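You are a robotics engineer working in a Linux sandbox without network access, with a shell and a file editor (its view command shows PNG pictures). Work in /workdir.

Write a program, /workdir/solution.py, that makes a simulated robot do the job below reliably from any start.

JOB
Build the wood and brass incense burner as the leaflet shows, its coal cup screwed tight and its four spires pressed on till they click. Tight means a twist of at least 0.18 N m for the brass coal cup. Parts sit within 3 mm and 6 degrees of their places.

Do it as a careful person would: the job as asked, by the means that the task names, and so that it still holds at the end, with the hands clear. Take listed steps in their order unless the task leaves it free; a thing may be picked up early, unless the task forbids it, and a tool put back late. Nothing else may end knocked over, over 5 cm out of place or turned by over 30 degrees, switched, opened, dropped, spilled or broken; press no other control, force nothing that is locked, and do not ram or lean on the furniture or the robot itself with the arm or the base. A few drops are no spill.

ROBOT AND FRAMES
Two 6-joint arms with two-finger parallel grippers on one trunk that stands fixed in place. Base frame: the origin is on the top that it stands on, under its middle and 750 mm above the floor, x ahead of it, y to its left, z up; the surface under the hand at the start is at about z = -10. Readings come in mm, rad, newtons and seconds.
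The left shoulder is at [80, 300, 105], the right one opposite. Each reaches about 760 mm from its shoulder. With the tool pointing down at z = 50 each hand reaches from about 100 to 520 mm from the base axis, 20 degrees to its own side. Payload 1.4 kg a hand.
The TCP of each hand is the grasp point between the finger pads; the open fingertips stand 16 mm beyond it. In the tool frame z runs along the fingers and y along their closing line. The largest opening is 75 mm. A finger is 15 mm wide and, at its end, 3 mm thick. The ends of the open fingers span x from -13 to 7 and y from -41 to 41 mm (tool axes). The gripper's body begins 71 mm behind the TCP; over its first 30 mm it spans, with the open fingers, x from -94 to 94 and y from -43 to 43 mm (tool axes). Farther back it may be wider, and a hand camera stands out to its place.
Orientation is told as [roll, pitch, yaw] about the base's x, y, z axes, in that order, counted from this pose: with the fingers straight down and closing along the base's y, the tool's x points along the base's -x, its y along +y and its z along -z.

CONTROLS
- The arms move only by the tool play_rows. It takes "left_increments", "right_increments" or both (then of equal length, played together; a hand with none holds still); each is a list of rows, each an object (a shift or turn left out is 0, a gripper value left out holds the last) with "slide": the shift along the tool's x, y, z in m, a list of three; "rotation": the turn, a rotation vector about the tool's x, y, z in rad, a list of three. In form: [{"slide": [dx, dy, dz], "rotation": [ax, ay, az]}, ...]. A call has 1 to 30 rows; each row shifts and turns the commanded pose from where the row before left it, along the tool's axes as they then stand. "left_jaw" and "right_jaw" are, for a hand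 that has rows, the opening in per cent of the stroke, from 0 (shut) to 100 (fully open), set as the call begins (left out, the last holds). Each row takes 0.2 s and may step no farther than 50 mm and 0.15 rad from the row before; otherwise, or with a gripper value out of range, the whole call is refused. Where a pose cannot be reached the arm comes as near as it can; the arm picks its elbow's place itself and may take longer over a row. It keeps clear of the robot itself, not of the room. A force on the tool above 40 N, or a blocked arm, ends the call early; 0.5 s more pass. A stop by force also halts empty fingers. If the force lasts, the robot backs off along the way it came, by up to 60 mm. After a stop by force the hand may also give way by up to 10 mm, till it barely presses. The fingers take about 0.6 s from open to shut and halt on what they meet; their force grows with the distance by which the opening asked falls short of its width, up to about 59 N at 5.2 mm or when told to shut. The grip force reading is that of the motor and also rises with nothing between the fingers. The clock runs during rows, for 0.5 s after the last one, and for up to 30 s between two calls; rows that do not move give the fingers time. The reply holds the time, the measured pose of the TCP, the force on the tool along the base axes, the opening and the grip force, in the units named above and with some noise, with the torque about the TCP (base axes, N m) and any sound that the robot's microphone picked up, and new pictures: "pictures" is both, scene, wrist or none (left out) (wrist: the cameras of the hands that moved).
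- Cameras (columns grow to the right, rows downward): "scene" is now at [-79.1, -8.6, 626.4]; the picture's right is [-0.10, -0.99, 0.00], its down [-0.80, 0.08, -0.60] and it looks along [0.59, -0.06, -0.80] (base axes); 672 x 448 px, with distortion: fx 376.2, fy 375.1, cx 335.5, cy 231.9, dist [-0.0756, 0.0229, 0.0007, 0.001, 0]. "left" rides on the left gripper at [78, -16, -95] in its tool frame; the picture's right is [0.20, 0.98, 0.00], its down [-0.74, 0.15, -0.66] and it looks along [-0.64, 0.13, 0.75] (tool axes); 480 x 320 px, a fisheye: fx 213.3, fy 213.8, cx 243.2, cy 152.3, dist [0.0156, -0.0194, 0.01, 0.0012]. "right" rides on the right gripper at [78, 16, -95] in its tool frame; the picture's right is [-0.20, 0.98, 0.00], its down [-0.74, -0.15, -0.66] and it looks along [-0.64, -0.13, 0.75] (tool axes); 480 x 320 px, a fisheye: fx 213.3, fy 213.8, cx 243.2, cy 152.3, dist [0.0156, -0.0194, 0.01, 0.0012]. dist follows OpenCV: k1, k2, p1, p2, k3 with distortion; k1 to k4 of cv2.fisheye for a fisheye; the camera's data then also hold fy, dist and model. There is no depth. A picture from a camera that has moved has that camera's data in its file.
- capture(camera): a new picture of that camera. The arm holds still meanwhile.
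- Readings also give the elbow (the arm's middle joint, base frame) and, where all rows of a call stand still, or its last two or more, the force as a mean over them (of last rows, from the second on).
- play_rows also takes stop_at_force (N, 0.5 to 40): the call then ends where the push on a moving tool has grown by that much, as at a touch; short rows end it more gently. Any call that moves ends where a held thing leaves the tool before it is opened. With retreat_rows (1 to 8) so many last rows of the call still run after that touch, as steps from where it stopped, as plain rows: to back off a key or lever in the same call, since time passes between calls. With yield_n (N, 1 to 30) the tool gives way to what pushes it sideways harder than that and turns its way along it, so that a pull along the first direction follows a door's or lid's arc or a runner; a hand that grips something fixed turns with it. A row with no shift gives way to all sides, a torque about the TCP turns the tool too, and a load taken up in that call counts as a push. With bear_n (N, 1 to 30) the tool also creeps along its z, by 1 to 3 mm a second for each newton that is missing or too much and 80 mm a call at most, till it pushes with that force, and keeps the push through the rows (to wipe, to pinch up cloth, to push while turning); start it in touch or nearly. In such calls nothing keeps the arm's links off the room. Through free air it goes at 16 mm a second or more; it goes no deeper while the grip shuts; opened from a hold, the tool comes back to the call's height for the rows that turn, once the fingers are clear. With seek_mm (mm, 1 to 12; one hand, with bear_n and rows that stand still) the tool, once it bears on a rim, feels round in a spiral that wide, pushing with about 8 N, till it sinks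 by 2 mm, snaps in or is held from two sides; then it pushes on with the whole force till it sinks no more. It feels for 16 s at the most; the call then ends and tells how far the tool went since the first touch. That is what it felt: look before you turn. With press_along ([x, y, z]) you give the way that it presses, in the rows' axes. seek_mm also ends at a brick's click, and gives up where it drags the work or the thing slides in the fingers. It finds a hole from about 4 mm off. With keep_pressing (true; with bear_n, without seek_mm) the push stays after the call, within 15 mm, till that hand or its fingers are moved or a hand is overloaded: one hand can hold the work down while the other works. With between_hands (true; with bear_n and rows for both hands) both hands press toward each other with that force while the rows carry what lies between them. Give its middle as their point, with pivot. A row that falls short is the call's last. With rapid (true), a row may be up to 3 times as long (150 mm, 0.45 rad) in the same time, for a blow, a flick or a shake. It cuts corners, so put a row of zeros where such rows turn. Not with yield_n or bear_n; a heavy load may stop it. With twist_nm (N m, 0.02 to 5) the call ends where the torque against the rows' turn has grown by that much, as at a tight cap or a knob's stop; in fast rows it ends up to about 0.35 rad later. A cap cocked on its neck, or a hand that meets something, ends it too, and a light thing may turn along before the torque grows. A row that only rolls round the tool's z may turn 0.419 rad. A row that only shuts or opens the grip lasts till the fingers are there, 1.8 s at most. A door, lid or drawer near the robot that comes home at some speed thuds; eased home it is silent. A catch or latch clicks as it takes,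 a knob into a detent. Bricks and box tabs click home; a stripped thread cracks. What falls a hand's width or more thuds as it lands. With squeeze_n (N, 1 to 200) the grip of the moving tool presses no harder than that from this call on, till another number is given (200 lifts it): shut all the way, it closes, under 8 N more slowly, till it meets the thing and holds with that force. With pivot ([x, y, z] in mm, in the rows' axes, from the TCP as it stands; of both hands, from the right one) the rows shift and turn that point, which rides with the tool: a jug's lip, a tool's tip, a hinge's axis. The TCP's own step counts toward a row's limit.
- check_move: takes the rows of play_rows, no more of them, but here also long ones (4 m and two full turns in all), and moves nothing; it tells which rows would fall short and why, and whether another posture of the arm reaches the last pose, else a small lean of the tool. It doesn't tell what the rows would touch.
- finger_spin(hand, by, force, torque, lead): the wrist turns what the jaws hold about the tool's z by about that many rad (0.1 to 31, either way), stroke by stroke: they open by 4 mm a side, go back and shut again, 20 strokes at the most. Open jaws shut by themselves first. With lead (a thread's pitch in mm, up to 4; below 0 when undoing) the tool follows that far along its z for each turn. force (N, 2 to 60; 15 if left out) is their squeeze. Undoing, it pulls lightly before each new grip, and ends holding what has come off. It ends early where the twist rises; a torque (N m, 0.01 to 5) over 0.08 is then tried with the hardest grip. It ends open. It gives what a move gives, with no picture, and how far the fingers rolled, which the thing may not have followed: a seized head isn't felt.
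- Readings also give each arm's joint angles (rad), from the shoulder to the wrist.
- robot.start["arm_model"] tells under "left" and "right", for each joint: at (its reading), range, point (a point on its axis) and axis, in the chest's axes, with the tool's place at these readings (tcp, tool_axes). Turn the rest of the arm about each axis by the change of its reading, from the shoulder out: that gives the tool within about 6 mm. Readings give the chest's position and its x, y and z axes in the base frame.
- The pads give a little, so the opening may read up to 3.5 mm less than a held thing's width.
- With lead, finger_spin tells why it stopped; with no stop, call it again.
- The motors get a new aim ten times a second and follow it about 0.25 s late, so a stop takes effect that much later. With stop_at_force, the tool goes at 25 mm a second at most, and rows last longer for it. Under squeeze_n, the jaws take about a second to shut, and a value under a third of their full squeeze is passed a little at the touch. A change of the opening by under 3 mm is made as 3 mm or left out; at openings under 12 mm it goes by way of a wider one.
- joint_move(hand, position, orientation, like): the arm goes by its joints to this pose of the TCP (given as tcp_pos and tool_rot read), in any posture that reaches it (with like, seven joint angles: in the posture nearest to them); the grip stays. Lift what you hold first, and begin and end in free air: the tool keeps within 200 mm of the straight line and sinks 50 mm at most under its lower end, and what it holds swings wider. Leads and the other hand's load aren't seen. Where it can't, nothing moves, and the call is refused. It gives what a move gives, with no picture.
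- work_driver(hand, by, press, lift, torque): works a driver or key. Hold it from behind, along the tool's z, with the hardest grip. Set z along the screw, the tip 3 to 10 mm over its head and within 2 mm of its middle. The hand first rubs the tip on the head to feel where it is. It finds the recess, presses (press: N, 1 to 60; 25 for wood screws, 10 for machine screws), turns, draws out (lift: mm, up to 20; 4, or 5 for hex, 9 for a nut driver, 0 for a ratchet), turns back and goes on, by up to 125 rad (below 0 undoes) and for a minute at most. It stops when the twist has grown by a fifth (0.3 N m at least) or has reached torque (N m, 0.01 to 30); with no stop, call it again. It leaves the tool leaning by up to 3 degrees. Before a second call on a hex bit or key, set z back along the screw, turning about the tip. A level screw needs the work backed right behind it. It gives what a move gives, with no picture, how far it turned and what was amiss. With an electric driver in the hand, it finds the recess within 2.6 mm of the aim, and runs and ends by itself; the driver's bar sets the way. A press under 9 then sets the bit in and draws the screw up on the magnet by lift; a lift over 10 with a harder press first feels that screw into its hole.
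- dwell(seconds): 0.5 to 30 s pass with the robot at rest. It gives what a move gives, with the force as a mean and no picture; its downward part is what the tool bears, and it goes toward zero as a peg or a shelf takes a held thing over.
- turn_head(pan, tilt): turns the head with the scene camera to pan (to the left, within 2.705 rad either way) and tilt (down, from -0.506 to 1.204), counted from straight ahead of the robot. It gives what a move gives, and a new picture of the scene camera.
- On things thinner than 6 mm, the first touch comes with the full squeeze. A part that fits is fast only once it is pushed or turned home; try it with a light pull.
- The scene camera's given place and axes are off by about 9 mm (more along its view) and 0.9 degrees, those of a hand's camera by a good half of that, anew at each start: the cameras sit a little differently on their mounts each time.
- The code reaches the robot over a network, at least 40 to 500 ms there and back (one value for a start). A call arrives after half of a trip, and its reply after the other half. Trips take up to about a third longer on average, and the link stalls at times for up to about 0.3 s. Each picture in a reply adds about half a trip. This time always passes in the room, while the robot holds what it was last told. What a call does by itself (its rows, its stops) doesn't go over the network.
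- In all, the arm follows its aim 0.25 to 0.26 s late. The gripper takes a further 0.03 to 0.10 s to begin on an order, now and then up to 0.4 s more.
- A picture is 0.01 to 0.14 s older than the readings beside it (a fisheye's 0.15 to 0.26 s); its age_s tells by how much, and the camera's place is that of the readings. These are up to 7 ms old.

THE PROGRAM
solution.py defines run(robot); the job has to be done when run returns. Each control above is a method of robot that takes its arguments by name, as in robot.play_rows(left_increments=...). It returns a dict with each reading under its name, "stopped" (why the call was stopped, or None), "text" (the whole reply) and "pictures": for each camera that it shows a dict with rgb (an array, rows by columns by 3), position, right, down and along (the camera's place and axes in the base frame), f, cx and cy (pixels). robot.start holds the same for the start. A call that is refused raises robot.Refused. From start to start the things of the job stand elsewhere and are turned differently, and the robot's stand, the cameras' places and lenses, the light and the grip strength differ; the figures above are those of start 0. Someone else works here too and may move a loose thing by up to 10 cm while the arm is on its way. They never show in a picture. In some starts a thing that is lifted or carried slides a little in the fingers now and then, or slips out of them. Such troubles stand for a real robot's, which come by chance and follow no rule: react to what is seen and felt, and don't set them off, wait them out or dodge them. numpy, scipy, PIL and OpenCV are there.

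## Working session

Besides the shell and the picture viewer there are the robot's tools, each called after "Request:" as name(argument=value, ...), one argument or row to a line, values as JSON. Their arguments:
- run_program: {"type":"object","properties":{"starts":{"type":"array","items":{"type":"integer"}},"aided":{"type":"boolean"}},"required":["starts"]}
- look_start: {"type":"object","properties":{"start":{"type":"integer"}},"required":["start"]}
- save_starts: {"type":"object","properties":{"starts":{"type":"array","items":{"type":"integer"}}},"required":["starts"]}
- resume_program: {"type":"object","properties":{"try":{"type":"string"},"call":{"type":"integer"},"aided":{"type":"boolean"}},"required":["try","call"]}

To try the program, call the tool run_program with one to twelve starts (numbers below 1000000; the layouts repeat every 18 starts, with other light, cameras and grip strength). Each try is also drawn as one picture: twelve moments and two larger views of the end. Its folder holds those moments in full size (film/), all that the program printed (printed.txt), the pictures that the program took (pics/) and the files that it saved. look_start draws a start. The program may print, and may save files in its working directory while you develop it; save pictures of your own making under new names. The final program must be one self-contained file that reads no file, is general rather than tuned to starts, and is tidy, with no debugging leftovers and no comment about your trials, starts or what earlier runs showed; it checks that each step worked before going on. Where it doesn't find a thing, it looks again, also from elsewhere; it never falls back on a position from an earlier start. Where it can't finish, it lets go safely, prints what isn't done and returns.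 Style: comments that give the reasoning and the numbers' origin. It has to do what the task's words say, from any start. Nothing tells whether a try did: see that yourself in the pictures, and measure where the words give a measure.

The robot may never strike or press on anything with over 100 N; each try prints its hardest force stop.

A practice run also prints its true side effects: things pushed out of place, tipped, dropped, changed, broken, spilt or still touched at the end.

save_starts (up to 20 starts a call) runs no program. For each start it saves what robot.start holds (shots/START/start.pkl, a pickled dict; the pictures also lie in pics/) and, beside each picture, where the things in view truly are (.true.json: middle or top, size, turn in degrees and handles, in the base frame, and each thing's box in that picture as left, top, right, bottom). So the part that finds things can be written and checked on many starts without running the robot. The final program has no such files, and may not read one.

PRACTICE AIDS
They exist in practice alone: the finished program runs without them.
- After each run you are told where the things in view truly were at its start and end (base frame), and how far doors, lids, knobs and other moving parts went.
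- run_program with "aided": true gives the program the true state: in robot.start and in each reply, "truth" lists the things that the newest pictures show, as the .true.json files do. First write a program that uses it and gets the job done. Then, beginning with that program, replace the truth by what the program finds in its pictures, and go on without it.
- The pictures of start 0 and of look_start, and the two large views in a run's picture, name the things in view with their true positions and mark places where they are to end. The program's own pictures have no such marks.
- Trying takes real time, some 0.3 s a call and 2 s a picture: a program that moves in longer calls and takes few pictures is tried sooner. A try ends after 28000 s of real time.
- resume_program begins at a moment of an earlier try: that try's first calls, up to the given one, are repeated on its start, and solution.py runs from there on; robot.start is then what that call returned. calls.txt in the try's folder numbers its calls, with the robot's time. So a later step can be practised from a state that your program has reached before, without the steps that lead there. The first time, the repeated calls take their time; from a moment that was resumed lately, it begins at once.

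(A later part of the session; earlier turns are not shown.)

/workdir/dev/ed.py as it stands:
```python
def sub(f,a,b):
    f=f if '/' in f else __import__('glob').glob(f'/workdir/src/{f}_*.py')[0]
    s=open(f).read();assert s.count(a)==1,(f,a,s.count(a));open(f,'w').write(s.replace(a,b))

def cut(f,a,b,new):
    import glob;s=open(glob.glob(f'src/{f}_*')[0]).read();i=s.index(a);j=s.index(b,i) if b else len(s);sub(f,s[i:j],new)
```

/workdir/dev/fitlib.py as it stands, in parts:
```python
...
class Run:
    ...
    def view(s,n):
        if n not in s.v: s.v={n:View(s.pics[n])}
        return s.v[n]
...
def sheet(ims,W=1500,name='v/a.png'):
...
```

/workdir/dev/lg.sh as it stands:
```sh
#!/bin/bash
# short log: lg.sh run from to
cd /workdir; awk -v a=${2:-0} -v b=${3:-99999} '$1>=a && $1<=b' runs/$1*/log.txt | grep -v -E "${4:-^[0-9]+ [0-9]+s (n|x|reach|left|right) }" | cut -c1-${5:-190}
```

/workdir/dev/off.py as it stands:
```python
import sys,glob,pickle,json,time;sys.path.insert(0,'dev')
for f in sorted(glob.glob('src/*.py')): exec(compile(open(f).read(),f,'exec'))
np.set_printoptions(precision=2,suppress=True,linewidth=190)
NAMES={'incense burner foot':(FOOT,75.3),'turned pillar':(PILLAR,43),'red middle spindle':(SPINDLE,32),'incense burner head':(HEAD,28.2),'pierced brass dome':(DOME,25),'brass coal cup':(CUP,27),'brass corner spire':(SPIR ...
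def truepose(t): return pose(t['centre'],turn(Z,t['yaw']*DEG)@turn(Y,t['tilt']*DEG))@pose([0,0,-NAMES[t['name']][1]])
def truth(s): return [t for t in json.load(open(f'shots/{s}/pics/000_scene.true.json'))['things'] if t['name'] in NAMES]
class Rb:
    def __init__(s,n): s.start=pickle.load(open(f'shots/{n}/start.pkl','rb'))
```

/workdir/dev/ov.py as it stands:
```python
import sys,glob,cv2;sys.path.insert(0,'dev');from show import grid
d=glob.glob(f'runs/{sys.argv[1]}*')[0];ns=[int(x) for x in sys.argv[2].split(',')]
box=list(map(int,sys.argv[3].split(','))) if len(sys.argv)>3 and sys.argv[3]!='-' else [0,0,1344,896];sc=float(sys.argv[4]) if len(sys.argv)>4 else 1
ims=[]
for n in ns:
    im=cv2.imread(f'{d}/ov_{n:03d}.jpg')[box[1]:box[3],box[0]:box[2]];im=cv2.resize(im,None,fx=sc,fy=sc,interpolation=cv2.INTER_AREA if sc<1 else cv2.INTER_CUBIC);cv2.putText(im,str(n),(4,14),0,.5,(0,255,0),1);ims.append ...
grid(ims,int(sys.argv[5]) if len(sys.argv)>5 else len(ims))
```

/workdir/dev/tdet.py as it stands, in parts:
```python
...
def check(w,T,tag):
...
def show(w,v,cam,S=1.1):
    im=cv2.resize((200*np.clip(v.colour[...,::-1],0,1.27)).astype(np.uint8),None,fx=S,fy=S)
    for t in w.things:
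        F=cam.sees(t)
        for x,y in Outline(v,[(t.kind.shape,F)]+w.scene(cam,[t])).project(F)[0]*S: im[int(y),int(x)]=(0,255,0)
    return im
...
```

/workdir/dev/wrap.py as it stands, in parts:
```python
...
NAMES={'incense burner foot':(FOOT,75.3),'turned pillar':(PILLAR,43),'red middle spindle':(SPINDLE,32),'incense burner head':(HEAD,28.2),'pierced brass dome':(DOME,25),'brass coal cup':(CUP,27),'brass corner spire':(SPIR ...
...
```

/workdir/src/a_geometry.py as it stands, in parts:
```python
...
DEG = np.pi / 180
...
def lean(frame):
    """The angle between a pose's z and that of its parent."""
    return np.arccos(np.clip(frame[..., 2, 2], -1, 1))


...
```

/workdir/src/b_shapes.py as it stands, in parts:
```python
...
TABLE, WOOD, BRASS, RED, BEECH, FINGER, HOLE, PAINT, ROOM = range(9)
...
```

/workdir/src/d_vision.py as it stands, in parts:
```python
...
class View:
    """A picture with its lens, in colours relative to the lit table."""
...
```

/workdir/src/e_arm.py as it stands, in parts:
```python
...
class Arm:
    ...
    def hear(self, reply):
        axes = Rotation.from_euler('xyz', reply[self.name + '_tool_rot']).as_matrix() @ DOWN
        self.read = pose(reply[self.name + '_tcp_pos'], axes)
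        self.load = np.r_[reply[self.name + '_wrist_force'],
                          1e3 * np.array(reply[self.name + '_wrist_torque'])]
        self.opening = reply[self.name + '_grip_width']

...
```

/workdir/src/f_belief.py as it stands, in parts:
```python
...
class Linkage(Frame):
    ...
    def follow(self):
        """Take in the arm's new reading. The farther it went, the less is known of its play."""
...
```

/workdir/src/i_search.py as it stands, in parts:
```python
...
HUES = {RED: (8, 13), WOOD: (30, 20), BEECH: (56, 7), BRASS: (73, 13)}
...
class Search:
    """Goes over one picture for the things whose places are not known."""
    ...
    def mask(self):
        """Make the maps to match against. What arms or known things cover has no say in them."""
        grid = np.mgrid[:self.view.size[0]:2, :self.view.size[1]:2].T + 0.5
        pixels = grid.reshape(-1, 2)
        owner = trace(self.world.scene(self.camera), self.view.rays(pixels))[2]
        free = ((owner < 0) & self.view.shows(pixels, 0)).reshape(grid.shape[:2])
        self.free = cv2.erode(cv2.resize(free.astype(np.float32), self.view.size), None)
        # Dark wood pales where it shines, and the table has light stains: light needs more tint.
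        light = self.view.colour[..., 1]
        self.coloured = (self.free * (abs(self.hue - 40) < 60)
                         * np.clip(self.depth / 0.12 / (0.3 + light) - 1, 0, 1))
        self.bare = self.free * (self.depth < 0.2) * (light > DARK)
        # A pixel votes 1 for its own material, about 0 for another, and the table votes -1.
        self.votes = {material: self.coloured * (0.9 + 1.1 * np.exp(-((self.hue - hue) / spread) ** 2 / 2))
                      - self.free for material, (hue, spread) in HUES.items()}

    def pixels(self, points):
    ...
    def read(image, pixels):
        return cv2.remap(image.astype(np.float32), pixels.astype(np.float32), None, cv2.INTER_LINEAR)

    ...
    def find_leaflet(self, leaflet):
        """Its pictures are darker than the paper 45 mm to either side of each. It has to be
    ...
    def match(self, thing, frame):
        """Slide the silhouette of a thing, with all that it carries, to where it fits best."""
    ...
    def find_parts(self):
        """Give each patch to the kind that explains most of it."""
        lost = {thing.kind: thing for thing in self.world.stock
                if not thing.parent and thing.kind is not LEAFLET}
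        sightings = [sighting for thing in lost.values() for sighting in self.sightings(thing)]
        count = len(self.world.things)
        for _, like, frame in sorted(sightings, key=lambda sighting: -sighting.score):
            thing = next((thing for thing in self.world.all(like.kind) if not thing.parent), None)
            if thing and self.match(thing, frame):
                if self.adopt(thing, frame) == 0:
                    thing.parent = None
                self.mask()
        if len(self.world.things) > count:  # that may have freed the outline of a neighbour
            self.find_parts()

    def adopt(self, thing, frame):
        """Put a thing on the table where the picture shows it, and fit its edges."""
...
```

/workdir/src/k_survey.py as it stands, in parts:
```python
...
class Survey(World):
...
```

```bash
cd /workdir && dev/lg.sh 026 245 790 '^[0-9]+ [0-9]+s (n|x|reach|left|right|place|lower|ADVANCE) ' 150 | cut -d' ' -f1,3- ; cat runs/026_start22/screw.txt; grep reach runs/026_start22/log.txt | awk '{printf $4" "}'
```

```text
245   pic66 l: foot+93(1.3,-0.0) pilla0+98(0.1,-0.1) pilla1+94(0.1,-0.0) pilla2+99(0.1,-0.1) pilla3+76(0.5,-0.4) spind+88(0.1,0.1)
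245 sits pilla3 True [0.2 0. 0.7] 0.23
245 plan head right 0.49 None 0.04
251   pic67 r: head+93(6.6,3.2)
253   pic68 r: head+94(1.0,0.8)
255   pic69 r: head+87(0.3,0.3)
256 grasp right head tilt 31.61 push [-0.4 -0.5 -2.9] tz 22 0 F [-0.5 -0.8 0.3] w 12.5
258   pic70 r: head+88(0.2,-0.0)
262   pic71 r: foot+97(4.2,-0.9) pilla0+90(0.1,-0.0) pilla2+0(0.2,-0.1) pilla3+85(0.7,0.2) head+75(0.0,0.0)
263   pic72 s: foot+83(0.0,0.1) pilla1+73(0.0,0.0) pilla3+0(0.0,-0.0) head+64(0.6,-0.2)
266   pic73 r: foot+98(0.8,-0.2) pilla0+93(0.1,0.0) pilla2+0(0.1,-0.1) pilla3+92(0.0,0.0) head+74(0.0,0.1)
283 lowered None off [-1.1 -0.3 0.9] [-0.2 0.6 0. ] push [ 2.4 1.2 -3.9] tz -70 -10 F [ 1.6 1. -2.6] w 12.5
287   pic74 r: foot+96(0.6,-0.0) head+80(0.3,0.8) pilla0+86(0.1,0.0) pilla2+0(0.1,-0.1) pilla3+83(0.1,-0.1)
287 sits head True [-0.7 -0.3 -0.1] 0.22
287 plan cup right 1.01 None 0.06
290   pic75 r: cup+64(1.3,-0.2) dome+83(0.7,1.0)
292   pic76 r: cup+61(0.5,-0.1) dome+76(0.3,0.6)
294   pic77 r: cup+56(0.2,-0.2) dome+69(0.2,0.3)
296 grasp right cup tilt 28.01 push [ 0.5 0.4 -2.8] tz -6 10 F [ 0.6 -1.3 -0.5] w 53.4
298   pic78 r: cup+47(0.1,-0.6)
302   pic79 r: foot+94(0.3,0.1) head+77(0.2,-0.2) pilla3+83(0.1,-0.1) cup-34
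303   pic80 s: foot+85(0.0,0.1) head+71(0.3,-0.1) pilla2+80(0.0,0.0) cup-15
305   pic81 r: foot+90(0.2,0.0) head+80(0.2,0.1) pilla3+85(0.1,-0.1) cup-37
319 lowered None off [-0. -0.2 4. ] [-0.4 0.6 0.3] push [ 0.8 1.2 -3.4] tz -167 -10 F [ 1.2 -0. -3.2] w 53.0
448   pic82 r: foot+56(3.5,-1.2) head+48(2.6,-0.4) pilla0+61(0.4,-0.1) cup-28
449   pic83 s: foot+85(4.8,0.2) head+81(0.2,0.1) cup-10
449 plan spire2 left 1.26 None 0.35
454   pic84 l: spire1+96(1.6,-0.2) spire2+79(0.6,-0.8)
456   pic85 l: spire1+97(0.7,0.1) spire2+84(0.6,-0.4)
458   pic86 l: spire1+99(0.1,0.3) spire2+90(0.3,0.1)
459 grasp left spire2 tilt 90.24 push [-0.1 -0.3 -1.4] tz -49 30 F [ 1.5 -0.1 -1.6] w 14.0
461   pic87 l: spire2+80(0.2,0.1)
465   pic88 l: head+91(2.0,-0.9) pilla1+67(0.1,-0.0) cup+75(0.6,0.1) spire2+52(0.6,0.6)
466   pic89 s: foot+85(0.0,0.1) head+76(0.1,0.2) cup+54(0.3,-0.2) spire2-27
468   pic90 l: head+88(1.2,-0.3) pilla1+80(0.2,-0.0) spire2-42
490 lowered None off [ 0.9 -0.5 1.1] [-0. -0.6 0. ] push [ 0.1 0.5 -3.1] tz 6 20 F [ 1.4 -2.1 -3.5] w 14.0
494   pic91 l: head+82(2.5,0.0) cup+87(0.1,0.0) spire2+61(1.0,-0.4)
494 sits spire2 True [-0.6 0.4 1.3] 0.41
497   pic92 l: foot+97(1.2,0.5) head+84(0.3,-0.0) pilla1+79(0.1,0.1) pilla2+81(0.0,-0.0) pilla3+0(0.1,-0.0) cup-42 spire2+90(1.0,0.5)
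499   pic93 l: foot+95(0.9,0.6) head+77(0.2,0.0) pilla1+91(0.1,0.1) pilla2+86(0.1,-0.1) pilla3+0(0.1,-0.0) cup+47(0.3,-0.2) spire2+87(0.2,0.1)
501   pic94 l: foot+95(1.2,0.5) head+80(0.3,-0.1) pilla1+90(0.1,0.1) pilla2+90(0.1,-0.1) pilla3-0 cup+50(0.2,-0.2) spire2+72(0.2,0.0)
503 grasp left spire2 tilt 31.99 push [0.1 0.2 0.3] tz -56 0 F [-0.9 0.9 0.9] w 14.0
509 !! {'heard': 'snap'}
514   pic95 l: foot+95(1.4,0.0) head+83(0.1,0.0) pilla1+86(0.1,0.1) pilla2+83(0.0,-0.1) pilla3+0(0.0,-0.0) cup-38 spire2+97(0.5,-0.1)
514 plan spire1 left 1.48 None 0.27
517   pic96 l: holde+60(1.3,0.2) spire1+90(1.0,0.5)
519   pic97 l: holde+65(0.5,-0.3) spire1+91(0.4,0.1)
521   pic98 l: holde+78(0.3,-0.2) spire1+90(0.4,0.1)
522 grasp left spire1 tilt 90.21 push [-0.1 -0.1 -0.8] tz -67 30 F [ 0.3 -0.5 -1.3] w 14.0
524   pic99 l: spire1+84(0.4,0.0)
528   pic100 l: head+88(0.6,0.8) cup+51(0.2,0.1) spire2-38 spire1+60(0.1,-0.1)
529   pic101 s: foot+88(0.6,0.1) head+84(0.0,0.1) cup+60(0.0,-0.0) spire2+95(0.1,0.1)
531   pic102 l: head+89(0.7,0.2) cup+63(0.2,0.0) spire2-7 spire1+60(0.0,-0.0)
547 lowered None off [ 1.2 -0.4 0.9] [-0.2 -0.6 0.1] push [ 1.7 -1.8 -3.1] tz 17 -40 F [ 0.9 -1.1 -2.4] w 14.0
551   pic103 l: head+91(1.1,0.4) cup+58(0.1,0.0) spire1+48(0.9,0.3) spire2+94(0.1,0.1)
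551 sits spire1 False [-106.4 -104.5 2. ] 0.59
551 plan spire1 right 2.05 None 0.08
556   pic104 r: head+78(0.4,0.2) cup+75(0.4,0.2) spire1+78(0.7,0.0)
558   pic105 r: head+82(0.5,0.3) cup+48(0.2,0.3) spire1+80(0.2,0.1) spire2+100(0.6,-0.1)
560   pic106 r: head+89(0.3,-0.3) cup-41 spire1+94(0.0,-0.0) spire2+100(0.1,-0.2)
561 grasp right spire1 tilt 32.47 push [ 0.3 0.3 -1.2] tz -19 0 F [ 0.7 -0.1 0.1] w 13.7
563   pic107 r: spire1+96(0.1,0.1)
566   pic108 r: foot+97(0.8,0.3) head+81(0.2,0.1) pilla0+87(0.1,-0.1) pilla2+0(0.0,-0.0) pilla3+91(0.0,-0.0) cup-35 spire2+79(0.2,0.1) spire1+78(
567   pic109 s: foot+85(0.2,0.2) head+78(0.1,0.1) cup+48(0.0,-0.0) spire2+86(0.0,0.0)
569   pic110 r: foot+97(0.7,0.2) head+76(0.0,0.0) pilla0+93(0.1,-0.0) pilla2+0(0.1,-0.0) pilla3+90(0.0,-0.0) cup-40 spire2+80(0.1,0.1) spire1+70(
576 lowered None off [-0.3 0.5 0.9] [ 0.4 -0.3 -0. ] push [ 1.4 1.1 -4.4] tz 15 0 F [-1.1 -0.3 -4.7] w 13.7
584 !! {'heard': 'snap'}
589   pic111 r: foot+98(0.7,0.3) head+77(0.1,-0.1) pilla0+85(0.1,-0.0) pilla2+0(0.0,-0.0) pilla3+88(0.1,-0.0) cup-32 spire1+89(0.8,-0.1) spire2+8
589 plan spire0 right 2.13 None 0.14
591   pic112 r: spire0+95(2.6,0.5)
593   pic113 r: spire0+99(1.5,-0.1)
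595   pic114 r: spire0+87(0.7,-0.1)
596 grasp right spire0 tilt 77.05 push [ 1. -0.3 -2.3] tz -40 -20 F [-0.3 0.5 -0.7] w 13.7
598   pic115 r: spire0+83(0.3,-0.2)
602   pic116 r: head+89(1.2,0.3) cup+57(1.7,-2.6) spire1+82(0.2,-0.2) spire0+51(0.0,0.0)
603   pic117 s: foot+87(0.6,0.3) head+81(0.1,0.1) cup-30 spire1+79(0.0,0.0) spire0+50(0.1,0.0)
605   pic118 r: head+86(0.5,0.4) cup+63(0.0,0.9) spire1+85(0.1,-0.1) spire0+61(0.0,0.0)
616 lowered None off [1. 0.1 1.1] [-0.4 -0.4 0.2] push [ 2.1 1.2 -3.5] tz 41 -10 F [ 2.1 1.4 -4.3] w 13.7
620   pic119 r: head+84(0.3,-0.2) cup-27 spire0+72(1.1,-0.0) spire1+52(0.3,0.1)
620 sits spire0 True [-1.2 -1. 1.7] 0.58
623   pic120 r: head+94(1.1,0.5) cup-27 spire0+48(0.7,-0.2) spire1-23
625   pic121 r: foot+100(0.9,0.2) head+86(0.1,0.0) pilla0+86(0.1,-0.1) cup+47(2.1,2.3) spire0+65(0.3,-0.0) spire1+58(0.3,0.2)
627   pic122 r: foot+94(0.7,0.1) head+82(0.3,-0.3) pilla0+85(0.1,-0.1) cup+46(0.1,0.3) spire0+79(0.0,-0.0) spire1+74(0.1,0.0)
628 grasp right spire0 tilt 31.77 push [ 0. -0.1 0. ] tz 17 10 F [-0.9 0.3 -0.5] w 14.0
636 !! {'heard': 'snap'}
641   pic123 r: foot+98(0.0,-0.0) head+95(0.4,0.1) pilla0+81(0.1,-0.0) cup-42 spire0+50(0.4,0.2) spire1+66(0.1,-0.0)
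641 plan spire3 right 5.25 [183.5 70. 7.3] 0.96
644   pic124 r: foot+97(0.4,-0.8) head+89(0.3,-0.1) holde+100(1.0,-0.2) pilla1+76(0.1,-0.1) spire3+97(2.4,1.2)
646   pic125 r: foot+94(0.2,-0.2) holde+100(0.4,-0.0) pilla1+82(0.1,-0.1) spire3+98(0.0,0.0)
648   pic126 r: foot+86(0.6,0.2) holde+99(0.4,0.2) pilla1+67(0.2,-0.1) spire3+95(0.0,0.0)
651 grasp right spire3 tilt 89.9 push [ 0.3 -0.1 -1. ] tz -27 -20 F [-0.4 -0.8 -1.4] w 14.0
653   pic127 r: spire3+79(0.3,0.2)
657   pic128 r: spire3+69(0.1,0.2)
658   pic129 s:
660   pic130 r: spire3+71(0.0,0.1)
675 lowered None off [-0.9 0.8 -0.9] [-0.1 -0. -0. ] push [ 0.7 0.7 -3.4] tz 0 10 F [-0. -2.3 -3.7] w 14.0
679   pic131 r: holde+95(2.2,-0.0) spire3+97(2.1,0.7)
679 plan spire3 left 1.32 None 0.13
686   pic132 l: holde+99(1.8,-0.1) spire3+89(0.4,0.3)
688   pic133 l: holde+90(0.5,0.1) spire3+90(0.1,0.2)
690   pic134 l: holde+82(0.7,-0.0) spire3+76(0.2,-0.1)
691 grasp left spire3 tilt 90.0 push [-0.4 -0.2 -2.2] tz -63 -50 F [0.4 0.1 0.2] w 13.7
693   pic135 l: spire3+84(0.1,-0.1)
697   pic136 l: head+89(1.3,0.1) cup+60(0.2,0.2) spire2+78(0.2,0.0) spire3+65(0.0,-0.1)
698   pic137 s: foot+87(0.2,0.2) head+86(0.0,0.1) cup+57(0.2,-0.0) spire0+68(0.1,0.1) spire2+100(0.0,0.0) spire3-15
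701   pic138 l: head+84(1.3,0.7) cup+55(0.2,0.1) spire2-28 spire3+68(0.0,-0.0)
724 lowered None off [1.1 0.9 0.5] [ 0.1 -0.5 -0.1] push [ 0.9 -1.6 -3.1] tz 22 30 F [ 1.3 -1.9 -0.2] w 13.7
728   pic139 l: head+92(1.7,0.0) cup+45(0.1,0.0) spire2+97(0.1,0.0) spire3+53(0.4,0.2)
728 sits spire3 True [-0.8 1.2 1.2] 0.61
733   pic140 r: head+94(0.1,0.2) cup+83(0.5,0.3) spire0+72(0.5,-0.4) spire2+99(0.2,-0.0) spire3+57(1.0,0.3)
735   pic141 r: head+93(0.2,0.2) cup+67(0.4,0.4) spire0+81(0.2,-0.1) spire2+90(0.2,-0.1) spire3+81(0.2,-0.1)
737   pic142 r: head+92(0.5,-0.2) cup+47(0.1,-0.1) spire0+80(0.0,0.0) spire2+81(0.0,-0.0) spire3+91(0.1,-0.1)
739 grasp right spire3 tilt 32.17 push [-0.2 -0.3 0.2] tz -18 20 F [-1.1 -0. -0.1] w 13.7
744 !! {'heard': 'snap'}
749   pic143 r: head+90(0.2,0.1) cup+75(0.3,0.3) spire0+77(0.2,0.0) spire2+100(0.1,-0.0) spire3+76(0.2,-0.1)
749 plan dome right 0.07 None 0.05
752   pic144 r: dome+70(0.8,0.4)
754   pic145 r: dome+78(0.6,0.3)
756   pic146 r: dome+78(1.5,0.0)
760 grasp right dome tilt 34.92 push [ 0.4 0.2 -1.1] tz -21 10 F [ 0.2 -0.3 -1. ] w 12.9
762   pic147 r: dome+70(0.8,0.5)
765   pic148 r: head+91(0.7,0.2) cup-15 spire0+84(0.1,0.1) spire1+71(0.2,-0.0) spire2-41 dome+64(0.1,0.1)
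766   pic149 s: foot+86(0.2,0.1) head+92(0.0,0.0) cup-27 spire1+83(0.0,-0.0) spire2+100(0.0,0.0) spire3+73(0.2,-0.1) dome+62(0.2,-0.2)
769   pic150 r: head+95(0.8,0.1) cup-15 spire0+80(0.1,0.0) spire1+77(0.1,-0.0) spire2-28 dome+66(0.1,0.1)
781 lowered None off [ 0.7 0.6 -3.1] [ 0.3 -0.2 -0.4] push [ 1.4 1. -4. ] tz 77 -20 F [-0. -0.7 -3.4] w 12.9
785   pic151 r: head+88(0.6,0.1) cup-15 dome+55(0.7,0.3) spire0+84(0.1,0.1) spire1+90(0.0,-0.0) spire2+49(0.1,0.1) spire3+86(0.1,0.1)
785 sits dome True [ 0.9 0.7 -2.6] 0.46
787 END cpu 110.04
8:60,168 8:80,168 8:70,136 8:40,90 0:30,60
8:70,138 8:80,42 8:90,118 8:110,164 8:90,172 8:60,63 8:40,125 0:100,25
8:40,92 8:10,174 8:50,116 8:50,104 8:-10,148 8:40,108 8:60,85 0:10,21
8:40,168 8:30,58 8:30,156 8:10,88 8:120,108 8:40,113 8:70,57 0:10,42
8:70,168 8:80,233 8:90,173 8:70,177 8:50,226 8:30,134 8:30,198 0:-100,88
8:30,64 8:30,141 8:40,127 8:80,122 8:20,134 8:70,67 8:80,111 0:20,71
8:50,151 8:60,148 8:30,222 8:-10,184 8:60,115 8:-10,98 8:80,42 0:-20,49
8:10,139 8:90,232 8:100,156 8:40,159 8:70,124 8:20,154 8:50,-39 0:10,-3
8:100,308 8:60,200 8:70,177 8:10,236 8:0,221 8:10,127 8:40,202 0:10,143
8:80,229 8:50,117 8:100,147 8:40,228 8:100,203 8:80,298 8:60,137 0:60,88
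8:80,215 8:100,223 8:80,181 8:120,222 8:210,310 20:210,308 20:230,331 20:50,297 8:260,412 0:90,259
20:-10,158 8:280,502 20:530,679 8:-140,-71 0.5:-50,-6 0 2 5 0 1 8 8 2 2 2 1 1 1 0 2 5 0 2 5 1 1 8 0 0 0 0 0 0 0 0 0 0 0 0 1 5 1 0 1 3 0 1 1 0 1 1 0 2 1 8 0 2 8 1 3 2 4 
```

```bash
cd /workdir && python3 dev/ov.py 026 75,79,90,102,120,148 200,60,760,560 1 3; cat dev/fitlib.py dev/cal_head.py
```

```text
exec(open('dev/off.py').read())
KINDS=[k for k,_ in NAMES.values()]
class Run:
    def __init__(s,run):
        s.d=glob.glob(f'runs/{run}*')[0];s.rec=pickle.load(open(s.d+'/rec.pkl','rb'));s.fits=pickle.load(open(s.d+'/fits.pkl','rb'))
        s.pics=[None]+[p for n,k,r in s.rec[1:] for p in r.get('pictures',{}).values()];s.v={}
    def view(s,n):
        if n not in s.v: s.v={n:View(s.pics[n])}
        return s.v[n]
    def inputs(s,f):
        k=KINDS[f['kind']]
        scene=[(k.shape,f['start'])]+[(KINDS[a].shape if isinstance(a,int) else fingers(a) if isinstance(a,float) else Shape([Balls(*a)]),b) for a,b in f['scene']]
        m=k.body.middle;noise=variances(0.15,0.25);noise[:3,:3]+=np.outer(*[0.003*(inverse(f['start'])[:3,3]-m)]*2)
        return s.view(f['pic']),scene,f['spread']+restated(noise,pose(m))
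U=np.r_[1,1,1,DEG,DEG,DEG]
def draw(view,scene,frame,box=None,S=3,label=''):
    im=cv2.resize((255*np.clip(view.colour[...,::-1],0,1)**.6).astype(np.uint8),None,fx=S,fy=S,interpolation=cv2.INTER_CUBIC)
    o=Outline(view,[(scene[0][0],frame)]+scene[1:]);p=o.project(frame)[0]
    q=o.quality(frame) if len(p) else 0
    if len(p):
      met=(abs(o.misses(frame))<1)&(o.strength>.25*o.trust)
      for (x,y),m,t in zip(p*S+(S-1)/2,met,o.trust): cv2.circle(im,(int(round(x)),int(round(y))),1 if t>.7 else 0,(0,255,0) if m else (255,0,255),-1)
    if box is None: box=np.r_[np.maximum(p.min(0)-12,0),p.max(0)+12].astype(int) if len(p) else [0,0,50,50]
    im=im[box[1]*S:box[3]*S,box[0]*S:box[2]*S]
    im=np.ascontiguousarray(im[::-1,::-1] if view.fisheye else im);cv2.putText(im,f'{label} {q:.2f}',(2,12),0,.45,(255,255,0));return im
def sheet(ims,W=1500,name='v/a.png'):
    rows=[[]]
    for im in ims:
        if sum(i.shape[1]+2 for i in rows[-1])+im.shape[1]>W and rows[-1]: rows.append([])
        rows[-1].append(im[:,:W])
    out=np.zeros((sum(max(i.shape[0] for i in r)+2 for r in rows),min(W,max(sum(i.shape[1]+2 for i in r) for r in rows)),3),np.uint8);y=0
    for r in rows:
        x=0
        for i in r: out[y:y+i.shape[0],x:x+i.shape[1]]=i;x+=i.shape[1]+2
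        y+=max(i.shape[0] for i in r)+2
    cv2.imwrite(name,out)
from scipy.spatial import cKDTree
def dims(make,p0,data,free,rounds=3,sig=1.5):
    """data: list of [view,F,others]"""
    p=dict(p0)
    for rd in range(rounds):
        sh=make(p);H=np.eye(len(free))/sig**2;g=np.array([(p[k]-p0[k])/sig**2 for k in free])
        alts=[make({**p,k:p[k]+0.02}) for k in free];ss=[]
        for d in data:
            view=d[0];f=Fit(view,[(sh,d[1])]+d[2],variances(1.,1.));F=d[1]=f.frame;o=f.outline
            if f.quality==0: continue
            e=o.misses(F);w=o.trust*o.strength**2/(1+(e/0.9)**2)**2;ss.append(f.quality)
            J=np.einsum('np,npi->ni',o.across,o.flow(F));K=[]
            for a in alts:
                E=[b.edges(inverse(F)[:3,3]) for b in a.bodies]
                P=np.vstack([a.marks[:,:3]]+[x[0] for x in E]);A=np.vstack([a.marks[:,3:6]]+[x[1] for x in E])
                dd,j=cKDTree(np.c_[P,A*5]).query(np.c_[o.points,o.along*5])
                Q=P[j]+A[j]*((o.points-P[j])*A[j]).sum(1)[:,None]
                k=((view.pixels(apply(F,Q))-o.found)*o.across).sum(1)-e
                K.append(np.where(norm(Q-o.points)<0.1,k/0.02,0))
            K=np.array(K).T
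            A=J.T@(J*w[:,None])+np.diag(1/np.array([10,10,10,.05,.05,.05])**2);Bm=J.T@(K*w[:,None])
            H+=K.T@(K*w[:,None])-Bm.T@np.linalg.solve(A,Bm);g+=K.T@(w*e)-Bm.T@np.linalg.solve(A,J.T@(w*e))
        x=-np.linalg.solve(H,g)
        for k,v in zip(free,x):p[k]+=v
    sd=np.sqrt(np.diag(np.linalg.inv(H)))*0.5
    print(' '.join(f'{k}={p[k]:.2f}±{s:.2f}' for k,s in zip(free,sd)),np.round(ss,2))
    return p
exec(open('dev/fitlib.py').read())
R=Run('023');data=[];ns=[]
def make(p):
    def on(u,s):
        a=np.array([p['a'],p['h1']]);d=unit(np.array([p['b'],p['h2']])-a);r,z=a+s*d+p['lift']*np.array([d[1],-d[0]]);return [r,u,z]
    m=[]
    for side in range(4):
        for i in range(-2,3):
            u=i*p['pitch'];m.append((np.array([on(u,p['s']-p['dv']),on(u+p['du'],p['s']),on(u,p['s']+p['dv']),on(u-p['du'],p['s'])])@turn(Z,side*np.pi/2),RED,PAINT))
        if p['border']: m.append((np.array([on(-p['pu'],p['s']-p['pv']),on(p['pu'],p['s']-p['pv']),on(p['pu'],p['s']+p['pv']),on(-p['pu'],p['s']+p['pv'])])@turn(Z,side*np.pi/2),PAINT,WOOD))
    return Shape([Body(WOOD,[(0,0),(p['a'],0),(p['a'],p['h1']),(p['b'],p['h2']),(p['c'],p['h2']),(p['d'],22),(0,22)],square=True)]
      +[Body(BRASS,[(0,0),(p['pr'],0),(p['pr'],p['ph']-1),(p['pr']-.9,p['ph']),(0,p['ph'])],at=(*c*p['pp'],p['h2'])) for c in CORNERS],m)
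p=dict(a=46.1,h1=21.7,b=60,h2=47.9,c=45.3,d=36.1,pr=2.2,ph=8.5,pp=53,pitch=14,s=14.8,du=5.7,dv=5.7,pu=38,pv=9.3,lift=0.1,border=0)
for f in R.fits:
    if KINDS[f['kind']] is HEAD and f['pic'] in (21,23,24,33,35,36,45,47,48,25,26,27,28,37,38,39,40,49):
        v,sc,t=R.inputs(f);a=max([Fit(v,[(make(p),sc[0][1])]+sc[1:],t+k*f['slack']) for k in (0,.1,1)],key=lambda a:a.quality)
        data.append([v,a.frame,sc[1:]]);ns.append(f['pic'])
p=dims(make,p,data,['pitch','s','du','dv'],3)
p['border']=1
p=dims(make,p,data,['pitch','s','du','dv','pu','pv'],2)
p=dims(make,p,data,[k for k in p if k not in('b','border','lift')],4)
print(ns)
sheet([draw(v,[(make(p),F)]+o,F,S=2 if n<40 else 3,label=n) for n,(v,F,o) in zip(ns,data) if n in(21,23,35,45)])
```

View /workdir/v/a.png

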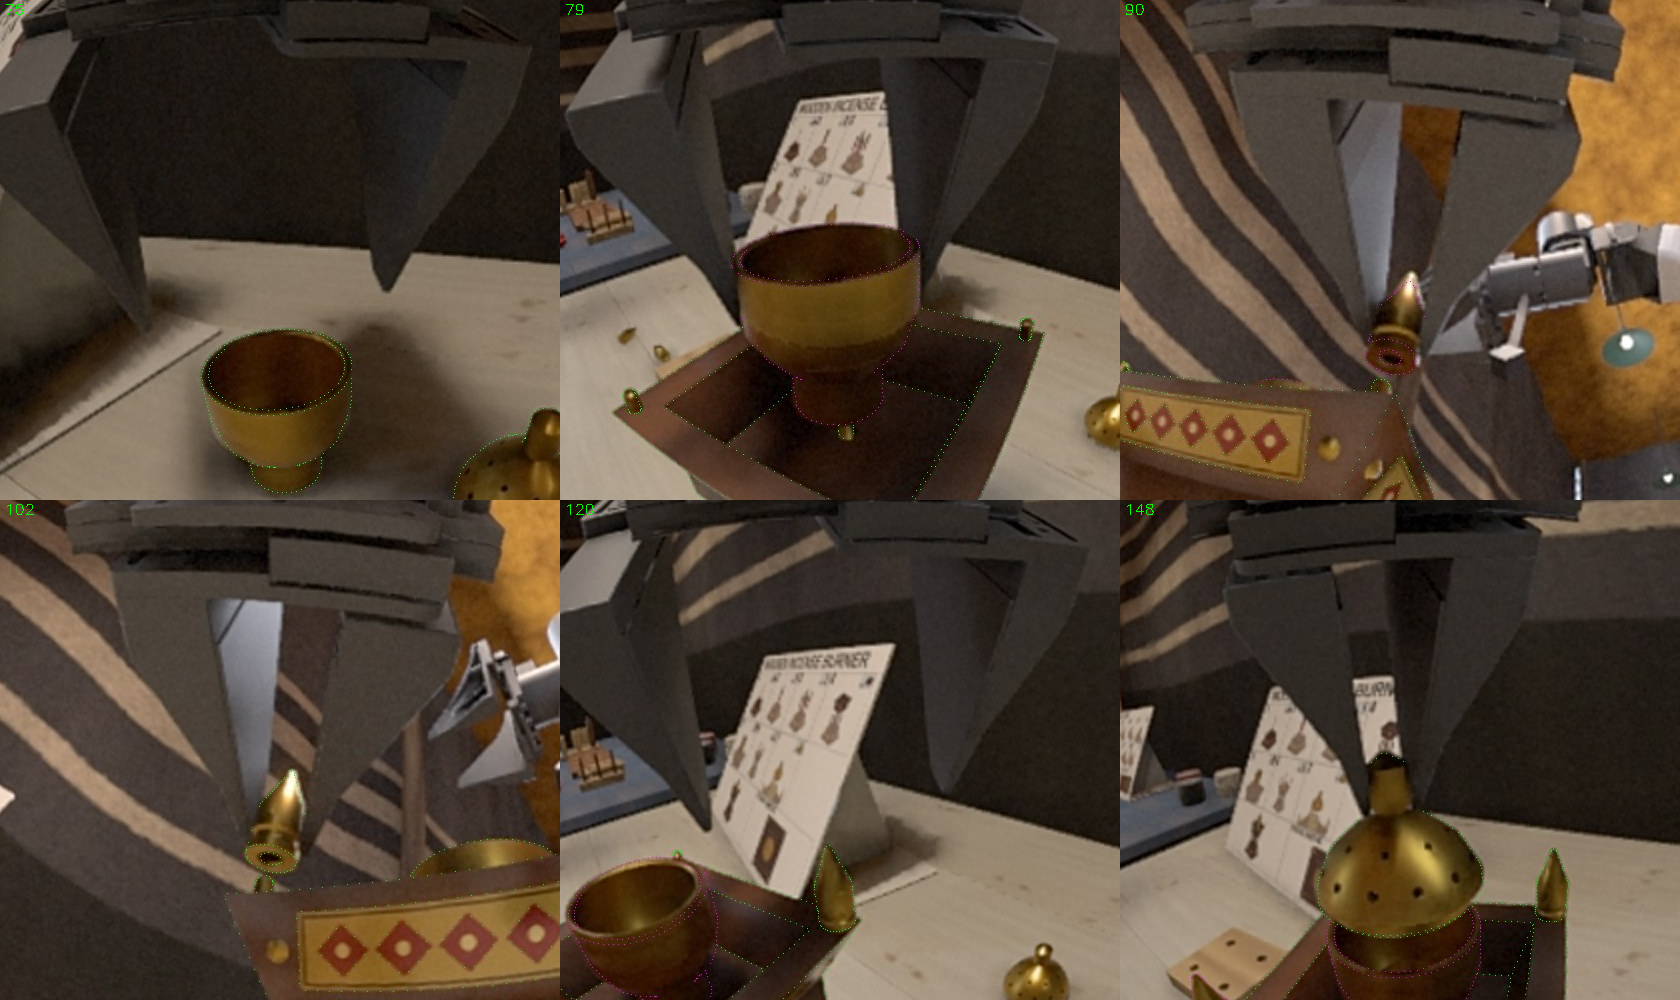

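```bash
cd /workdir && cat dev/off.py dev/tdet.py; cat runs/026_start22/printed.txt | head -20; ls runs/026_start22 | grep -v -E 'ov_|ck_'
```

```text
import sys,glob,pickle,json,time;sys.path.insert(0,'dev')
for f in sorted(glob.glob('src/*.py')): exec(compile(open(f).read(),f,'exec'))
np.set_printoptions(precision=2,suppress=True,linewidth=190)
NAMES={'incense burner foot':(FOOT,75.3),'turned pillar':(PILLAR,43),'red middle spindle':(SPINDLE,32),'incense burner head':(HEAD,28.2),'pierced brass dome':(DOME,25),'brass coal cup':(CUP,27),'brass corner spire':(SPIRE,16.5),'pillar holder':(HOLDER,10),'leaflet':(LEAFLET,132.5),'tin of brass polish':(TIN,14)}
def truepose(t): return pose(t['centre'],turn(Z,t['yaw']*DEG)@turn(Y,t['tilt']*DEG))@pose([0,0,-NAMES[t['name']][1]])
def truth(s): return [t for t in json.load(open(f'shots/{s}/pics/000_scene.true.json'))['things'] if t['name'] in NAMES]
class Rb:
    def __init__(s,n): s.start=pickle.load(open(f'shots/{n}/start.pkl','rb'))
exec(open('dev/fitlib.py').read())
def check(w,T,tag):
    out=[]
    for t in w.stock:
        if not t.known:
            if t.kind is not PILLAR: out.append('NO '+t.kind.name)
            continue
        if t.kind is PILLAR and t.parent is not w.table: continue
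        c=[x for x in T if NAMES[x['name']][0] is t.kind]
        if not c: out.append('?'+t.kind.name);continue
        x=min(c,key=lambda x:norm(apply(truepose(x),t.kind.body.middle)-t.middle));P=truepose(x);d=norm((apply(P,t.kind.body.middle)-t.middle)[:2])
        off=inverse(P)@t.pose;a=lean(off)/DEG
        if t.kind in(FOOT,HEAD,HOLDER,LEAFLET): a=abs(wrap(bearing(off[:3,0]),np.pi/2))/DEG
        if d>35 or a>(20 if t.kind is SPIRE else 6): out.append(f'BAD {t.kind.name} {d:.0f}mm {a:.0f}deg at {t.middle.round()}')
    print(tag,*out,sep='; ')
def fresh(r):
    w=World(r)
    for p,c in zip(w.all(PILLAR),CORNERS): p.put(w.all(HOLDER)[0],pose([*c*26,9]),variances(.3,.3))
    return w
def show(w,v,cam,S=1.1):
    im=cv2.resize((200*np.clip(v.colour[...,::-1],0,1.27)).astype(np.uint8),None,fx=S,fy=S)
    for t in w.things:
        F=cam.sees(t)
        for x,y in Outline(v,[(t.kind.shape,F)]+w.scene(cam,[t])).project(F)[0]*S: im[int(y),int(x)]=(0,255,0)
    return im
if __name__=='__main__':
  ims=[]
  for a in sys.argv[1:]:
    t0=time.time()
    if '_' in a:
        R=Run(a);r=Rb(0);r.start=R.rec[0][2];w=fresh(r);T=truth(int(a.split('start')[1])%18)
        for n,k,x in R.rec[:14]:
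            T+=[t for t in x.get('truth',[]) if t['name'] in NAMES]
        for n,k,x in sorted([x for x in R.rec[:14] if x[0]=='turn_head'],key=lambda x:abs(x[1]['pan'])):
            for h in w.hands: h.hear(x);h.linkage.follow()
            v=View(x['pictures']['scene']);w.neck.local=v.given;Search(w,v,w.eye)
            if k['pan']==0: ims.append(show(w,v,w.eye))
    else:
        w=fresh(Rb(a));T=truth(a);v=View(w.robot.start['pictures']['scene']);w.neck.local=v.given;Search(w,v,w.eye);ims.append(show(w,v,w.eye))
    check(w,T,f'{a} {time.time()-t0:.0f}s')
  sheet(ims[:4])
BUILT
calls.txt
film
film.png
fits.pkl
log.txt
ov
pics
printed.txt
rec.pkl
screw.txt
solution.py
start.pkl
```

```bash
cd /workdir && cat > /tmp/t.py <<'E'
exec(open('dev/fitlib.py').read())
R=Run('026');r=Rb(0);r.start=R.rec[0][2];w=Survey(r)
x=R.rec[9][2]
for h in w.hands: h.hear(x);h.linkage.follow()
v=R.view(4);w.neck.local=v.given;s=Search(w,v,w.eye)
box=np.s_[90:330,130:620];S=2
g=lambda a:cv2.resize(np.dstack([(255*np.clip(a,0,1)).astype(np.uint8)]*3)[box],None,fx=1.5,fy=1.5)
sheet([cv2.resize((200*np.clip(v.colour[...,::-1],0,1.27)).astype(np.uint8)[box],None,fx=3,fy=3,interpolation=cv2.INTER_CUBIC),g(s.coloured),g((s.votes[WOOD]+1)/2)])
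print(v.white)
E
OMP_NUM_THREADS=1 python3 /tmp/t.py
```

```text
[169. 161. 145.]
```

View /workdir/v/a.png

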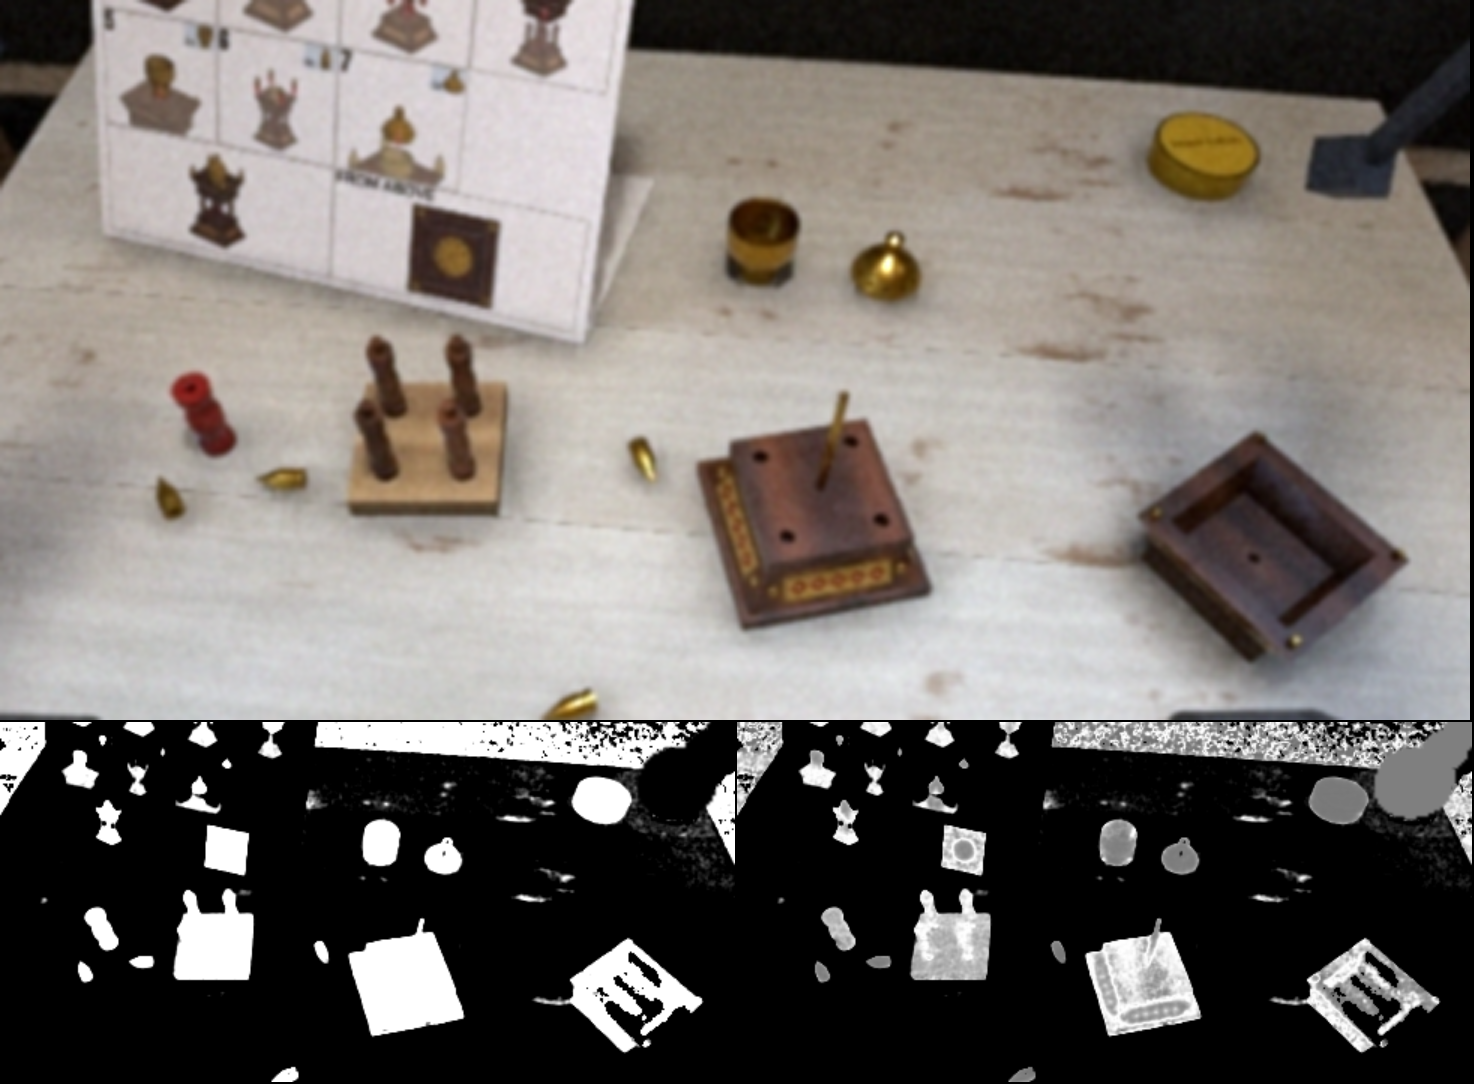

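```bash
cd /workdir && python3 - <<'E'
exec(open('dev/ed.py').read())
sub('i',"""        # A pixel votes 1 for its own material, about 0 for another, and the table votes -1.
        self.votes = {material: self.coloured * (0.9 + 1.1 * np.exp(-((self.hue - hue) / spread) ** 2 / 2))
                      - self.free for material, (hue, spread) in HUES.items()}
""","""        # A pixel votes 1 for its own material and about 0 for another. The table votes -1,
        # but a grey that is too dark for it may be sheen on wood, and abstains.
        pale = (self.free - self.coloured) * np.clip((light - 0.3) / 0.15, 0, 1)
        self.votes = {material: self.coloured * (1.1 * np.exp(-((self.hue - hue) / spread) ** 2 / 2) - 0.1)
                      - pale for material, (hue, spread) in HUES.items()}
""")
sub('i',"""            if thing and self.match(thing, frame):
                if self.adopt(thing, frame) == 0:
""","""            # The patch may be taken by now, and each find corrects the camera's pose a little.
            sighting = thing and self.match(thing, frame)
            if sighting:
                if self.adopt(thing, sighting.frame) == 0:
""")
s=open('dev/tdet.py').read()
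i=s.index("    if '_' in a:");j=s.index("    check(w,T,f'{a}")
s=s[:i]+'''    if '_' in a:
        R=Run(a);r=Rb(0);r.start=R.rec[0][2];w=fresh(r);T=truth(int(a.split('start')[1])%18)
        for n,k,x in R.rec[:14]:
            T+=[t for t in x.get('truth',[]) if t['name'] in NAMES]
        X_={k['pan']:x for n,k,x in R.rec[:15] if n=='turn_head'}
        for what in (0,1):
          for pan in sorted(X_,key=abs):
            x=X_[pan]
            for h in w.hands: h.hear(x);h.linkage.follow()
            v=View(x['pictures']['scene']);w.neck.local=v.given
            if what==0 and not w.stock[0].known: Search(w,v,w.eye).find_leaflet(w.stock[0])
            if what==1 and len(w.things)<len(w.stock): Search(w,v,w.eye).find_parts()
            if pan==0 and what: ims.append(show(w,v,w.eye))
    else:
        w=fresh(Rb(a));T=truth(a);v=View(w.robot.start['pictures']['scene']);w.neck.local=v.given;s=Search(w,v,w.eye);s.find_leaflet(w.stock[0]);s.find_parts();ims.append(show(w,v,w.eye))
'''+s[j:]
s=s.replace("def fresh(r):","""Q=[];_ad=Search.adopt
def ad(s,t,f):
    r=_ad(s,t,f)
    if r is None or r<.6: Q.append(f"{t.kind.name.split()[-1][:5]}{int(lean(f)/DEG) or ''}:{r and round(r,2)}")
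    return r
Search.adopt=ad
def fresh(r):""").replace("print(tag,*out,sep='; ')","print(tag,' '.join(Q),*out,sep='; ');Q.clear()")
open('dev/tdet.py','w').write(s)
E
export OMP_NUM_THREADS=1; (python3 dev/tdet.py 0 1 2 3 4 5 6 7 8 9 10 11 12 > /tmp/a.txt 2>&1 &  python3 dev/tdet.py 026_start22 025_start{23,24,25,27,28} 13 14 15 16 17 > /tmp/b.txt 2>&1; wait); cat /tmp/a.txt /tmp/b.txt
```

```text
0 7s; head:0.48; NO tin of polish; NO coal cup; BAD spire 15mm 39deg at [421. 207.   1.]
1 7s; ; NO tin of polish; NO dome
2 7s; ; NO tin of polish; NO coal cup
3 6s; cup:0.54; NO head; NO tin of polish; NO dome
4 7s; ; NO head; NO tin of polish
5 7s; ; NO tin of polish; NO spire
6 6s; ; NO head; NO tin of polish; NO coal cup; BAD spire 5mm 33deg at [393.   3.   1.]
7 7s; foot:0; NO tin of polish; NO dome
8 7s; spire90:0; NO head; NO tin of polish; NO spire
9 7s; leafl:0; BAD leaflet 563mm 31deg at [ 430. -290.   85.]; NO head; NO tin of polish; NO coal cup
10 7s; head:0.55 polis:0.5; ?leaflet; NO spire; NO spire
11 7s; ; NO tin of polish; NO coal cup
12 7s; ; NO tin of polish; NO dome
026_start22 11s; polis:0 polis:0 cup:0 cup71:0 cup71:0 polis:0 polis:0 polis:0.59; NO head
025_start23 8s; polis:0.52
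025_start24 9s; ; ?tin of polish; BAD spire 1mm 31deg at [394.   8.   3.]
025_start25 8s; ; NO dome
025_start27 8s; ; NO tin of polish
025_start28 9s; head:0.46; ?leaflet
13 7s; ; NO head; NO tin of polish
14 7s; ; NO tin of polish
15 8s; ; NO tin of polish
16 7s; ; NO tin of polish; NO spire
17 7s; ; NO head; NO tin of polish
```

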